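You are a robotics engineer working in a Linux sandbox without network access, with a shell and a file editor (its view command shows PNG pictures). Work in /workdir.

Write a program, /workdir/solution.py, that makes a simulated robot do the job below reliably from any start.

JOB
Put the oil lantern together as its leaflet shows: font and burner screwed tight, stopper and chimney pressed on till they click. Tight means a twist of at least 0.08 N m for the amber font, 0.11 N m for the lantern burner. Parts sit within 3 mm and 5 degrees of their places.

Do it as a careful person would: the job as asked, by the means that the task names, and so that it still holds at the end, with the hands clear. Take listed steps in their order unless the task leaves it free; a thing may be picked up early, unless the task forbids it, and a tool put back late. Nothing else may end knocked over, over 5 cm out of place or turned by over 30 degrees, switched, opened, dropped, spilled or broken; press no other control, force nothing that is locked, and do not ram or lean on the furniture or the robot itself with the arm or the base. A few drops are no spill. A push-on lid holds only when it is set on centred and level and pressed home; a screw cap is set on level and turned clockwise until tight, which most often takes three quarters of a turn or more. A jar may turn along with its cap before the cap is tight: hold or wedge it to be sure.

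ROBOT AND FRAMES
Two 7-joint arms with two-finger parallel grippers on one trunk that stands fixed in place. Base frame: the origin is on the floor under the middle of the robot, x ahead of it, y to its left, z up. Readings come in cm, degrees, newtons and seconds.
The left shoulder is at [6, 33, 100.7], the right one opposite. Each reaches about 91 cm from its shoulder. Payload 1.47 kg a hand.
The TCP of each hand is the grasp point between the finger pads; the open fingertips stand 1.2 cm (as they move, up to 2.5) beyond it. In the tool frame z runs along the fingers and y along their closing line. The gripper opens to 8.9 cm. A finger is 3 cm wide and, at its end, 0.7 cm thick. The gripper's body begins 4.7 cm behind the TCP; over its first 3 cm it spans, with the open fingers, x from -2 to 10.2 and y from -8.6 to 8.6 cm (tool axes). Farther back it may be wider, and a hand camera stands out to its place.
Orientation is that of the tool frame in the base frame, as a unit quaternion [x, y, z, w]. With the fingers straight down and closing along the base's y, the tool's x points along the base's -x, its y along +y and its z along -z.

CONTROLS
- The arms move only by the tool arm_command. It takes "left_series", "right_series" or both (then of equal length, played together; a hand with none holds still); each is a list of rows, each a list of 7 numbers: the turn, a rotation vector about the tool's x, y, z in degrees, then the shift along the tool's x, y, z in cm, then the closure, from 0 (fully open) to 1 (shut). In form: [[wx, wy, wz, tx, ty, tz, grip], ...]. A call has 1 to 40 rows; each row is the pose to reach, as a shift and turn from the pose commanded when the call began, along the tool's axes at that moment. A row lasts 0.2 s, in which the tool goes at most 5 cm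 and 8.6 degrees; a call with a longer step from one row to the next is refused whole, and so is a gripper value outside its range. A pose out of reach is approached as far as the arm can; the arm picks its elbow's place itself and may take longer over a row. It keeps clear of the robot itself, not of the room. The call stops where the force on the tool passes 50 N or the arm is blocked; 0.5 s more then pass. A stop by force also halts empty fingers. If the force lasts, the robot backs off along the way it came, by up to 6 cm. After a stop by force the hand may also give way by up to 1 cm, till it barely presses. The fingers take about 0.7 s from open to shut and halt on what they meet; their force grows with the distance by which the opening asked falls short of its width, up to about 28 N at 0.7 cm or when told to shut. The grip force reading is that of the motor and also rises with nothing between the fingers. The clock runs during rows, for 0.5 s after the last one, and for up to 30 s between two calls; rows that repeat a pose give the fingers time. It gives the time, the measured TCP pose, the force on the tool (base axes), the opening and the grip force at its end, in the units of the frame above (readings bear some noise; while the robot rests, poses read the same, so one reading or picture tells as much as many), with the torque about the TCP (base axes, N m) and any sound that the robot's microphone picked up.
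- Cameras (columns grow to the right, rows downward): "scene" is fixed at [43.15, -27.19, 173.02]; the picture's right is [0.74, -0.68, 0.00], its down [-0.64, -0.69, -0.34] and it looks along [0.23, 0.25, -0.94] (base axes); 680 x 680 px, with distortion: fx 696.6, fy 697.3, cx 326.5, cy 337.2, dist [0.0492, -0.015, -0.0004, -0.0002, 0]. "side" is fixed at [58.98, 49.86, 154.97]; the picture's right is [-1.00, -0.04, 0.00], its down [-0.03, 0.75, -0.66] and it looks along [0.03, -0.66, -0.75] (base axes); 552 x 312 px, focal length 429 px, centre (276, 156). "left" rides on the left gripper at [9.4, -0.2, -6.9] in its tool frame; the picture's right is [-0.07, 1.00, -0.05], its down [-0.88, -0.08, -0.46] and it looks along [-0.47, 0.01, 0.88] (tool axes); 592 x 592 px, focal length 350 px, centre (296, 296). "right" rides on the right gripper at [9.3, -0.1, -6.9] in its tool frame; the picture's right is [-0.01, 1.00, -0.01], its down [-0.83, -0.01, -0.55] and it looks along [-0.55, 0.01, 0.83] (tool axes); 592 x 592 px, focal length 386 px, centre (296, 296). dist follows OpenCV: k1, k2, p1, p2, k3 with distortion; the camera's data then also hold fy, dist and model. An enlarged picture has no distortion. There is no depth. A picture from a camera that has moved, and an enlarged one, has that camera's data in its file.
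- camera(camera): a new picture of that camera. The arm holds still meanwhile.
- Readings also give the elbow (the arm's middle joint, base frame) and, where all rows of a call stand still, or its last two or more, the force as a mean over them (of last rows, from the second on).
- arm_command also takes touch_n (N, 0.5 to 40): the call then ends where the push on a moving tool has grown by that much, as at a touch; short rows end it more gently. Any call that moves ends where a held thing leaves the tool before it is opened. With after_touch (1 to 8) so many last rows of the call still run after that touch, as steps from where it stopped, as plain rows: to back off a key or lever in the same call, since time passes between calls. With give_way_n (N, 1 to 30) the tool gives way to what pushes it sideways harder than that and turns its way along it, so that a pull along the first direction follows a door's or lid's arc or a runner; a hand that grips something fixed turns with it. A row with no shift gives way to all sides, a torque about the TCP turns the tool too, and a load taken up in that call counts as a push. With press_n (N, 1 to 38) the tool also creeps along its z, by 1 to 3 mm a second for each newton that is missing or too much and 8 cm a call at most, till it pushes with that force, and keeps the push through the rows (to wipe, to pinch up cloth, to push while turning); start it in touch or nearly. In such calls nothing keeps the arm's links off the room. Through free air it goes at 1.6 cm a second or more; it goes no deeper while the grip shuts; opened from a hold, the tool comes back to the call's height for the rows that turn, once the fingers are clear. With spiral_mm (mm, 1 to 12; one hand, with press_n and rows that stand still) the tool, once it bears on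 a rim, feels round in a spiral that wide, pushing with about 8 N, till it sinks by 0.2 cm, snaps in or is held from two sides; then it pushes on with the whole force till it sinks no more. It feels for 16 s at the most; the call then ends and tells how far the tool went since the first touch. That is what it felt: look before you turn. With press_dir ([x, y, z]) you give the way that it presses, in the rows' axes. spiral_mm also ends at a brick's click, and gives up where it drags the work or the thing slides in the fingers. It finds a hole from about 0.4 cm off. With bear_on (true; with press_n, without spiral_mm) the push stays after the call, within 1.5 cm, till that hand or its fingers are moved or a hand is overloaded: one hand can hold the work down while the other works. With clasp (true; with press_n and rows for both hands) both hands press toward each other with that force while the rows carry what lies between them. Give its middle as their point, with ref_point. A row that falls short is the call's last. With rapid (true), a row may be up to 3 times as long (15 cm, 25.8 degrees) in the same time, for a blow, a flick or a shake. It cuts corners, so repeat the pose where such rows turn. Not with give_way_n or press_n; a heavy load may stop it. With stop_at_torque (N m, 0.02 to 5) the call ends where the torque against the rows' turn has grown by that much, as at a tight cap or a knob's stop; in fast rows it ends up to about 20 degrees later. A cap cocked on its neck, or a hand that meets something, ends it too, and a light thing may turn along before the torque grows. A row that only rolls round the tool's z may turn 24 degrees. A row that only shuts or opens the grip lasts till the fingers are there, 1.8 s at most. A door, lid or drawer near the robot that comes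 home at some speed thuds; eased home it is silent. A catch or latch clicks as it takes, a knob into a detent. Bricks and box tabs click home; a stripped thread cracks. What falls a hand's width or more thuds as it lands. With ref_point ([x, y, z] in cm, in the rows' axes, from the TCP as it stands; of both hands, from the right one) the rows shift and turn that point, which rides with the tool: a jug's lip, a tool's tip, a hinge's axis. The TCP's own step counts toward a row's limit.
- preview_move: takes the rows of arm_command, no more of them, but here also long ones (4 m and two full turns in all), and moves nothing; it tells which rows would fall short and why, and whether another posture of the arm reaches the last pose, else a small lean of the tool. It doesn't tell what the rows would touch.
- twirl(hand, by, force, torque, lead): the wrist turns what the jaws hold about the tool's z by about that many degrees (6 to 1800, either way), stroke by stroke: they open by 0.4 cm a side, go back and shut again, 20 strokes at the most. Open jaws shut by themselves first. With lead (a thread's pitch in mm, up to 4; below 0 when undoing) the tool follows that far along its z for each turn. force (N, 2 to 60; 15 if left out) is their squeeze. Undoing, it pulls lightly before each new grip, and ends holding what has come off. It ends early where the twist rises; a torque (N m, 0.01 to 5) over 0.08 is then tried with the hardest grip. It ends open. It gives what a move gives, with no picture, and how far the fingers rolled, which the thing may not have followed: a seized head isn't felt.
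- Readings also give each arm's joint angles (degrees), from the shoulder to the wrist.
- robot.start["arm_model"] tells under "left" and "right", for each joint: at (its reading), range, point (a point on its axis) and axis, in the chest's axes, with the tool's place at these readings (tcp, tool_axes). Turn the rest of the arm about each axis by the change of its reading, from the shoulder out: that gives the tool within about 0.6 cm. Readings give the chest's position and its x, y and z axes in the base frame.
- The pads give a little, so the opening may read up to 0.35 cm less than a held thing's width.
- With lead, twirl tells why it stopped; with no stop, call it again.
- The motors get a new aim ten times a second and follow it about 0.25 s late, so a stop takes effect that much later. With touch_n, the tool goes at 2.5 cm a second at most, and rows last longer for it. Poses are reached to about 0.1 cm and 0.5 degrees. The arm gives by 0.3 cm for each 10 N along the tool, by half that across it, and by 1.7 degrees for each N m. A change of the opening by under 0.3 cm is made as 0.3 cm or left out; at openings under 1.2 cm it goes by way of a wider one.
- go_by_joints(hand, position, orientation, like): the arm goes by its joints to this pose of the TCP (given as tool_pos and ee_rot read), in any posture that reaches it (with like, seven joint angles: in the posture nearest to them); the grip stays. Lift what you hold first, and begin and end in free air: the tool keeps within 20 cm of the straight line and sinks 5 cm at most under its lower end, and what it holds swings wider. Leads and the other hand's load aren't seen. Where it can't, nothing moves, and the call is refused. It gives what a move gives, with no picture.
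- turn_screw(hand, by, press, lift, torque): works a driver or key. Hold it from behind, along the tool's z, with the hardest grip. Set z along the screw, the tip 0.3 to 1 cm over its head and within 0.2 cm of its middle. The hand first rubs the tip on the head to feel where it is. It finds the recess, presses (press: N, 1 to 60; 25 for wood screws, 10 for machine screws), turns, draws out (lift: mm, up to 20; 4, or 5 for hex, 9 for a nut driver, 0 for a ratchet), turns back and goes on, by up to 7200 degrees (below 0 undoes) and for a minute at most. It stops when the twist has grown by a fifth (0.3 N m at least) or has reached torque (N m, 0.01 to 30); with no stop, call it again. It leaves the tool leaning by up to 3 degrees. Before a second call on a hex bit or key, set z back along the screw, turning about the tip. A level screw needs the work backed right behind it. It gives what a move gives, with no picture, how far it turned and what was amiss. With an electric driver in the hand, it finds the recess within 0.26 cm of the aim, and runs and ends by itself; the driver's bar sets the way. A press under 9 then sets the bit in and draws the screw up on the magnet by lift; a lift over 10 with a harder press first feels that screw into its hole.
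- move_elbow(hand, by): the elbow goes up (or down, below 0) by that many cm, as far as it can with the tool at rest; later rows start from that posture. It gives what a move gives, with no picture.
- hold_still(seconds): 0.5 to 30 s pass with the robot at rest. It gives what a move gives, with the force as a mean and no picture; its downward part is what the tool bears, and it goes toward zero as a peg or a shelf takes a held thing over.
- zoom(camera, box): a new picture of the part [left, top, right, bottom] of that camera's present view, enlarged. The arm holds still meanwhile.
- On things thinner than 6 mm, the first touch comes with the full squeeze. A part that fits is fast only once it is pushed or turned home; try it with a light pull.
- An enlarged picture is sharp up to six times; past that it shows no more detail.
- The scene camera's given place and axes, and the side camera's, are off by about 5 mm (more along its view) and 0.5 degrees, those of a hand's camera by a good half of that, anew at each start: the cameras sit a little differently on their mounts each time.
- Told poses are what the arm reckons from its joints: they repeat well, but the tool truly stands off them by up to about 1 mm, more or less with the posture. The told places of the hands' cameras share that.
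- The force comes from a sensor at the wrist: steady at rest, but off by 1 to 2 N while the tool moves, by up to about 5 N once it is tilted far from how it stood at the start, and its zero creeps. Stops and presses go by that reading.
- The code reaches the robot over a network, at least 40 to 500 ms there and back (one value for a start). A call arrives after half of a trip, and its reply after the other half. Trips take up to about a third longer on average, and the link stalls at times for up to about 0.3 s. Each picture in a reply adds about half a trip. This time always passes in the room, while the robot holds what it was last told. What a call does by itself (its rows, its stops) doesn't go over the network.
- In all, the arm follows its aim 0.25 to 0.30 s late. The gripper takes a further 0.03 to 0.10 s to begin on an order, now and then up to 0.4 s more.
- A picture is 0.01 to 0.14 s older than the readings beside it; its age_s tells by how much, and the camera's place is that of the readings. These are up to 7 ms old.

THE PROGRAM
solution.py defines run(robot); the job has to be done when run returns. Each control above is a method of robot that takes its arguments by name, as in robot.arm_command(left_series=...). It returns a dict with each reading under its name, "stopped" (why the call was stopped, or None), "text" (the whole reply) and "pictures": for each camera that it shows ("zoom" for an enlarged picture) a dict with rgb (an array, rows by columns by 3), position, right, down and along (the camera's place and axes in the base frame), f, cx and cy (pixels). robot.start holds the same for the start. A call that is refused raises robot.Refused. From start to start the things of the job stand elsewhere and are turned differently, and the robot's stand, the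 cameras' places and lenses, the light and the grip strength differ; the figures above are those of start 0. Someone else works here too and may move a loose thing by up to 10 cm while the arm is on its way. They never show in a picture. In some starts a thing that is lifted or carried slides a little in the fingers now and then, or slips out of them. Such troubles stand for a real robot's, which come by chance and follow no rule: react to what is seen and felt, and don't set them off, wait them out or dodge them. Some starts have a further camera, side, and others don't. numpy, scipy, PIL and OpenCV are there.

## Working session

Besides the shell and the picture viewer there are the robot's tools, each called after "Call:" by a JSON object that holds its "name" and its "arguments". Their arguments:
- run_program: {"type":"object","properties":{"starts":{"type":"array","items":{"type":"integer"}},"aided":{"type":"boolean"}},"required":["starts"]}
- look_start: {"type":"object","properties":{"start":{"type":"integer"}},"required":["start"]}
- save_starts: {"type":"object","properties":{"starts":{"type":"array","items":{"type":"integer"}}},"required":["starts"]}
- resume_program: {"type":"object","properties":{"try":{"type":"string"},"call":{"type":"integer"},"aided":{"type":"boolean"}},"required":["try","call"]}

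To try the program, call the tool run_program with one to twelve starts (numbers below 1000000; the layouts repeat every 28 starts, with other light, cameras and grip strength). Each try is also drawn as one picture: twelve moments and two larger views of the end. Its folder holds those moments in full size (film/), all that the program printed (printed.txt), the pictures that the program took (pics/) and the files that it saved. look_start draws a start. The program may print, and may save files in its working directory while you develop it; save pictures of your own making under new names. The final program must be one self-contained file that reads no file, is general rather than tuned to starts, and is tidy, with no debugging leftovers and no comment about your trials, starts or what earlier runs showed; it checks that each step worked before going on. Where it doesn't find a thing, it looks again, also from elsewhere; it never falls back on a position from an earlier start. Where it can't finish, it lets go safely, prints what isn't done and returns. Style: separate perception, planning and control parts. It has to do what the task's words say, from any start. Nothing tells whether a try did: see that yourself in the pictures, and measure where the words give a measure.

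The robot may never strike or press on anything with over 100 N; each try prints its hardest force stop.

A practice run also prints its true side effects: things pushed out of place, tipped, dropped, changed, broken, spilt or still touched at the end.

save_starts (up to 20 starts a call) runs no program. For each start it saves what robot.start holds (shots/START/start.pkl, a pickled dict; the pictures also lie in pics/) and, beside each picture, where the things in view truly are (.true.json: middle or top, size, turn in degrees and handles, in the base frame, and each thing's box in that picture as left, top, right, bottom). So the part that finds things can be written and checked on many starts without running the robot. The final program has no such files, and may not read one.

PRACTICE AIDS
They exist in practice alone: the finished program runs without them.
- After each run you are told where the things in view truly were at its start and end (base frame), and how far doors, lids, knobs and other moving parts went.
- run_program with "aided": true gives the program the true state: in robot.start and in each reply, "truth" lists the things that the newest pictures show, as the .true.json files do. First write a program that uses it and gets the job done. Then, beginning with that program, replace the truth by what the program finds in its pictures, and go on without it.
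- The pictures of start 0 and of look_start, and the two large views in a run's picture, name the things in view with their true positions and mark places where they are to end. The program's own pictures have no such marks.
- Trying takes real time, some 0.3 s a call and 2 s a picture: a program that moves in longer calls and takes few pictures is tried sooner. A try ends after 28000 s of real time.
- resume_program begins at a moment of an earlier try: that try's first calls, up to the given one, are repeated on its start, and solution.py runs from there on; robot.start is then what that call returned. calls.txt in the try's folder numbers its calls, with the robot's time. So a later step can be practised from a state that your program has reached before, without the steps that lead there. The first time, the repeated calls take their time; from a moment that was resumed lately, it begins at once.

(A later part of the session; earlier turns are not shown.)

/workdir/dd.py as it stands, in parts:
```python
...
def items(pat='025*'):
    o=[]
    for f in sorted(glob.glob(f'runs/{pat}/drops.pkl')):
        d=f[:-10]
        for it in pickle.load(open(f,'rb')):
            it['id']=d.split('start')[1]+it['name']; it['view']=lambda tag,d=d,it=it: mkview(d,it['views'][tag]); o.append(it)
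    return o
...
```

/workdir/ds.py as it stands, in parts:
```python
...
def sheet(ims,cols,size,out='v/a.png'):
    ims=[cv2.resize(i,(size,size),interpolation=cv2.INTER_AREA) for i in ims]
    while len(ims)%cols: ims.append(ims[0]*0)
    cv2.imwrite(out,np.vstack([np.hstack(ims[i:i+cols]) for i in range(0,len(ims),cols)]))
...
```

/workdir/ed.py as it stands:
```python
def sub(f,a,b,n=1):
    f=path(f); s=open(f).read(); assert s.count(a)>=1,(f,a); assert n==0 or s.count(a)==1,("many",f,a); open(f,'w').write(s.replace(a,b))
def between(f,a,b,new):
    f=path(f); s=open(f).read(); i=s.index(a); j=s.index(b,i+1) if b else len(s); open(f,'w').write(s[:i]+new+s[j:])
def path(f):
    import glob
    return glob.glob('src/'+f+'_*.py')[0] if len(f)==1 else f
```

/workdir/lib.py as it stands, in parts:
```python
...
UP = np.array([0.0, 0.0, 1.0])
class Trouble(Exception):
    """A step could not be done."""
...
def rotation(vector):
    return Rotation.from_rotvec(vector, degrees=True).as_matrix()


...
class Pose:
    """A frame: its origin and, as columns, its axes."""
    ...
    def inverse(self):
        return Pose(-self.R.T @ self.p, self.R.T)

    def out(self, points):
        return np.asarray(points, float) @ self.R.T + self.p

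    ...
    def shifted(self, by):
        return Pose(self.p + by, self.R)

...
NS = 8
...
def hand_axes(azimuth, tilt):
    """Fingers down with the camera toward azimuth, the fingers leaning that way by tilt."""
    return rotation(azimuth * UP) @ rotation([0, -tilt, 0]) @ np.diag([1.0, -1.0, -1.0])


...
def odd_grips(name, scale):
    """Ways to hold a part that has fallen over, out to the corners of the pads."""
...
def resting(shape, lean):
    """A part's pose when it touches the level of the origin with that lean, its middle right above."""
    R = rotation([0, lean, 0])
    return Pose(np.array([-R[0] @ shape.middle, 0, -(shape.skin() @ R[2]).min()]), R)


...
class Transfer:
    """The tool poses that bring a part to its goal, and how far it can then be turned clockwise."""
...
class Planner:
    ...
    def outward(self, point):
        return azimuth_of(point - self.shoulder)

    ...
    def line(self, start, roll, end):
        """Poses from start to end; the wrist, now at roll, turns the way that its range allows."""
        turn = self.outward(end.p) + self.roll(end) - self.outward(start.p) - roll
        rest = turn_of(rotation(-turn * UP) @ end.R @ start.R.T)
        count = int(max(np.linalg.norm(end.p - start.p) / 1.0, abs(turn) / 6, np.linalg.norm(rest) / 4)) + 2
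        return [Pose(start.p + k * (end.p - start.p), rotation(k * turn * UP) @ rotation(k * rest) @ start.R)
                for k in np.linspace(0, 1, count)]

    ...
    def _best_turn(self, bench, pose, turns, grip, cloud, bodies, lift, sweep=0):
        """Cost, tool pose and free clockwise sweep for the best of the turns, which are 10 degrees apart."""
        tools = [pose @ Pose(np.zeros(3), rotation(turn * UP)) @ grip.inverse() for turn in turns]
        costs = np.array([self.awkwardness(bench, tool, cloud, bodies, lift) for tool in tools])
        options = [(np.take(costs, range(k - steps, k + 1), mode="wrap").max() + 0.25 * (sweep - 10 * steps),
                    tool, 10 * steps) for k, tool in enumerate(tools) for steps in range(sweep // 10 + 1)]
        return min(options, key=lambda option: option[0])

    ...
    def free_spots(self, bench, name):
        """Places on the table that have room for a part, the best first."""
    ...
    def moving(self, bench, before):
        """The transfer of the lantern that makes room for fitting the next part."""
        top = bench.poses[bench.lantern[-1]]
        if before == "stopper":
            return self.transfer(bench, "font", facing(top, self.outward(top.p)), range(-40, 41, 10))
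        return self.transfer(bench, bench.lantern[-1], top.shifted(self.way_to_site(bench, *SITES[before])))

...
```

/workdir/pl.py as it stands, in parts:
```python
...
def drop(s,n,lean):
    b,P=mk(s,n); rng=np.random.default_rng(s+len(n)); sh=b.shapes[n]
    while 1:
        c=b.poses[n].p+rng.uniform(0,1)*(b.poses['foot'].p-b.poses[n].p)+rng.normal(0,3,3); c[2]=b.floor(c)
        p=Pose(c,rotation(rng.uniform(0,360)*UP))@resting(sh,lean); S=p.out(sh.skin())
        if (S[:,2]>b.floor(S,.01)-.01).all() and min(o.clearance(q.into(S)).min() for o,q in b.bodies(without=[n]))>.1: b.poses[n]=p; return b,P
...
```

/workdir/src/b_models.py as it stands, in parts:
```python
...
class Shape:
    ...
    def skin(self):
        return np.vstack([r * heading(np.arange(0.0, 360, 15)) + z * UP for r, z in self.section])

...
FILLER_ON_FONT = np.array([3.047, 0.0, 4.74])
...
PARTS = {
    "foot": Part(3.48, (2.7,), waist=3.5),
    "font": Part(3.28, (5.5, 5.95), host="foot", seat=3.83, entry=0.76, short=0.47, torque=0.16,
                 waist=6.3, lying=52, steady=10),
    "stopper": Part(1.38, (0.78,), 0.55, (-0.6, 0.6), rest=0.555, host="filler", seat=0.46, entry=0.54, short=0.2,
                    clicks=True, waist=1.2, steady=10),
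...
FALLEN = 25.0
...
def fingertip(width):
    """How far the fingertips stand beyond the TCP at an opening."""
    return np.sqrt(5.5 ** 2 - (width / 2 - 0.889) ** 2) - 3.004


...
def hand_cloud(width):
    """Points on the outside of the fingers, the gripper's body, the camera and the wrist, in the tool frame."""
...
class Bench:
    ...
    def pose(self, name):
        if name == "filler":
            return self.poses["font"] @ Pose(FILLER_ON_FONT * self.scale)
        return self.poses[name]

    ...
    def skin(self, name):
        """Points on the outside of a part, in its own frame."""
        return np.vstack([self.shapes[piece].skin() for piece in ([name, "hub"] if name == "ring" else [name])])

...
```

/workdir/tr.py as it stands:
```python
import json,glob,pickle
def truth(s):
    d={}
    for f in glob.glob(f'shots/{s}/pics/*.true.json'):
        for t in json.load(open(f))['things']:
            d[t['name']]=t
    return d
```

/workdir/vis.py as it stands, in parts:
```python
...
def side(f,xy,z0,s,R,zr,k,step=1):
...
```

```bash
cd /workdir && python3 - <<'E'
from ed import *
between('f','    def righting(self','    def moving(self','''    def _odd_picks(self, bench, name, lying, cloud, turns):
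        """Cost, grip and tool pose of the ways to take a part that lies so; one for each tilt in the fingers."""
        bodies = bench.bodies(moved={name: lying})
        for grips in odd_grips(name, bench.scale):
            ways = [(cost + taking, grip, tool) for cost, grip in grips
                    for taking, tool, _ in [self._best_turn(bench, lying, turns, grip, cloud, bodies, 2.5)]]
            yield from (way for way in ways if np.isfinite(way[0]))

    def _set_down(self, bench, name, picks, cloud, spot, ways):
        """The best transfer of a picked part to a spot, in one of the ways (cost, lean, turns), or None."""
        there, found = bench.bodies(without=[name]), []
        for (taking, grip, pick), (cost, lean, turns) in itertools.product(picks, ways):
            level = grip @ resting(bench.shapes[name], lean).inverse()
            setting, place, _ = self._best_turn(bench, Pose(spot), turns, level, cloud, there, 2.5)
            if np.isfinite(setting):
                found.append(Transfer(taking + cost + setting, place @ grip, pick, place, 0))
        return min(found, key=lambda transfer: transfer.cost, default=None)

    def righting(self, bench, name):
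        """The transfer that stands a fallen part up or, failing that, lays it with its top toward the arm."""
        part, shape, spots = PARTS[name], bench.shapes[name], list(self.free_spots(bench, name))
        cloud = hand_cloud(part.width * bench.scale + 2 * part.room)
        picks = list(self._odd_picks(bench, name, bench.poses[name], cloud, range(0, 360, 15)))
        upright = [(12 * abs(k), k * part.steady, range(0, 360, 20)) for k in (-1, -0.5, 0, 0.5, 1)]

        def standing(picks):
            return next(filter(None, (self._set_down(bench, name, picks, cloud, spot, upright) for spot in spots[:NS])), None)

        def laying(spot, turn):
            return self._set_down(bench, name, picks, cloud, spot, [(0, part.lying, [turn]), (0, -part.lying, [turn + 180])])

        def options():
            yield standing(picks)
            for aside, spot in itertools.product((0, -15, 15, -30, 30), spots):
                turn = self.outward(spot) + 180 + aside
                laid = Pose(spot, rotation(turn * UP)) @ resting(shape, part.lying)
                transfer = laying(spot, turn)
                if transfer and standing(list(self._odd_picks(bench, name, laid, cloud, [180]))):
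                    yield transfer
            for aside, spot in itertools.product((0, -80, 80), spots[:NS]):
                yield laying(spot, self.outward(spot) + 180 + aside)
        for transfer in filter(None, options()):
            return transfer
        raise Trouble(f"there is no way to stand the {name} up {len(picks)}")

''')
between('f','def odd_grips(','def resting(','''def odd_grips(name, scale):
    """Ways to hold a part that has fallen over, out to the corners of the pads."""
    part = PARTS[name]
    contacts = ((0, 0.0, 0.6), (8, -0.8, 0.5), (8, 0.8, 0.5), (20, -1.0, 0.25), (20, 1.0, 0.25))
    for tilt in range(-180, 180, 5):
        axes = hand_axes(0, tilt)
        yield [(cost, Pose(part.waist * scale * UP - axes @ [x, 0, fingertip(part.width * scale) - depth], axes).inverse()) for cost, x, depth in contacts]


''')
between('b','    def bodies(self','    def skin(self, name','''    def bodies(self, without=(), moved=()):
        """Pairs of shape and pose. The burner's knob may stand out to either side."""
        poses = {name: pose for name, pose in {**self.poses, **dict(moved)}.items() if name not in without}
        bodies = [(self.shapes[name], pose) for name, pose in poses.items()]
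        if "font" in poses:
            bodies.append((self.shapes["filler"], poses["font"] @ Pose(FILLER_ON_FONT * self.scale)))
        if "ring" in poses:
            bodies.append((self.shapes["hub"], poses["ring"]))
        if "burner" in poses and "burner" not in self.lantern and self.holder is not None:
            aside = (poses["burner"] if poses["burner"].lean > FALLEN else self.holder).R[:, 1]
            bodies += [(self.shapes["knob"], poses["burner"].shifted(side * aside)) for side in (-1, 1)]
        return bodies

''')
E
./build; cat >> pl.py <<'E'
    if a.endswith(':p'):
        from ds import sheet; ims=[]
        for s,r in enumerate(R):
            if r[0].endswith('F'): continue
            b,P=drop(s,n,int(l)); im=np.full((400,480,3),255,np.uint8); U=lambda p:(np.stack([(15 if s!=2 else 45)-p[...,1],(90 if s!=2 else 85)-p[...,0]],-1)*8).astype(np.int32)
            cv2.polylines(im,[U(b.holder.out(np.array([[1,1,0],[1,-1,0],[-1,-1,0],[-1,1,0]])*[9.1,2.7,0]*b.scale))],True,(0,0,0))
            for sh,p in b.bodies(): cv2.polylines(im,[cv2.convexHull(U(p.out(sh.skin())))],True,(0,0,255) if p.lean>5 else (90,90,90))
            p=b.poses[n]; cv2.line(im,U(p.p),U(p.out(6*UP)),(255,0,0)); cv2.putText(im,'%d %s'%(s,r[0]),(5,25),0,.9,(0,130,0),2); ims.append(im)
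        sheet(ims,6,300)
E
timeout 560 python3 pl.py burner:65 font:52 wick:90 stopper:90:p
```

```text
burner:65 SF SF SF SF SF SF SF SF SF x0 SF SF SF SF SF SF SF SF SF SF SF x0 LSF LSF LSF SF SF SF 18s
font:52 SF SF SF SF SF SF SF LSF SF SF SF SF SF SF SF SF SF SF SF SF SF SF SF SF SF SF SF SF 26s
wick:90 SF x3 x0 SF LSF x1 LSF LSF x0 SF x0 SF LSF x1 LSF SF x0 LSF SF SF x0 LSF SF x0 LSF SF LSF SF 19s
stopper:90:p LSF LSF LLSF LSF LLSF LSF x0 LSF LLSF LSF SF x0 x0 x0 x0 SF LSF LSF LSF LSF LSF LSF LSF x0 LLSF x0 SF LSF 46s
```

View /workdir/v/a.png

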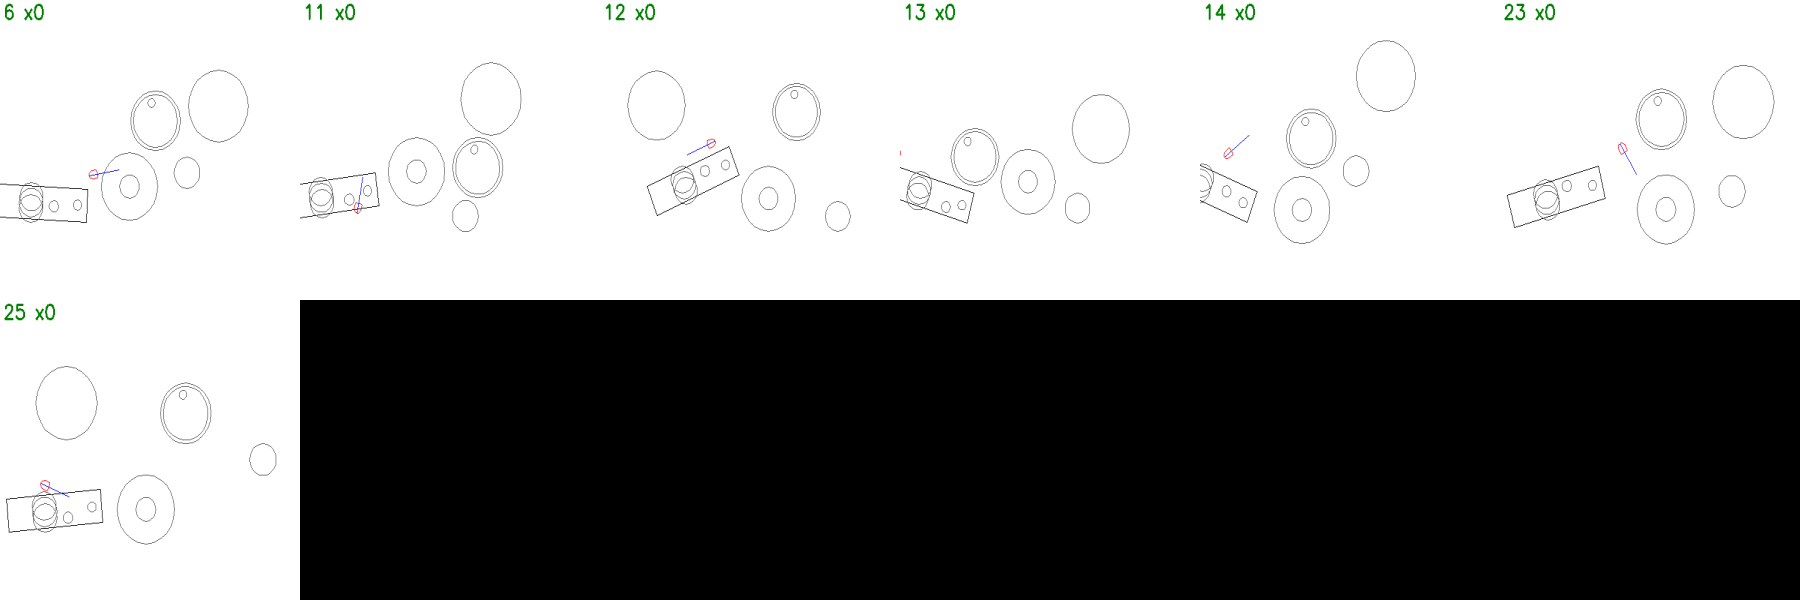

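```bash
cd /workdir && sed -i 's/cloud, range(0, 360, 15)))/cloud, range(0, 360, 5)))/' src/f_plan.py && ./build && timeout 560 python3 pl.py stopper:90 stopper:180 spreader:81 chimney:97 wick:90:p
```

```text
stopper:90 LSF LSF LLSF LSF LLSF LSF x0 LSF LLSF LSF SF x0 x0 LSF LSF SF LSF LSF LSF LSF LSF LSF LSF x0 LSF x0 SF LSF 60s
stopper:180 x0 x0 x0 x0 x0 x0 x0 x0 x0 x0 x1 x0 x0 x0 x0 x0 x0 x0 x0 x0 x0 x0 x0 x0 x0 x0 x0 x0 17s
spreader:81 SF x0 SF LSF x0 LSF x0 SF x0 LSF x0 SF x0 LSF LLSF x0 x0 LSF LSF x0 x0 SF x0 SF x0 SF SF LSF 89s
chimney:97 x0 SF LSF LSF SF SF SF SF SF SF LLLL SF LSF SF SF SF SF SF LSF SF SF SF LSF SF SF LSF LLSF SF 45s
wick:90:p SF x3 x0 SF LSF x1 SF LSF x0 SF x0 SF LSF x1 SF SF x0 LSF SF SF x0 LSF SF x0 LSF SF LSF SF 28s
```

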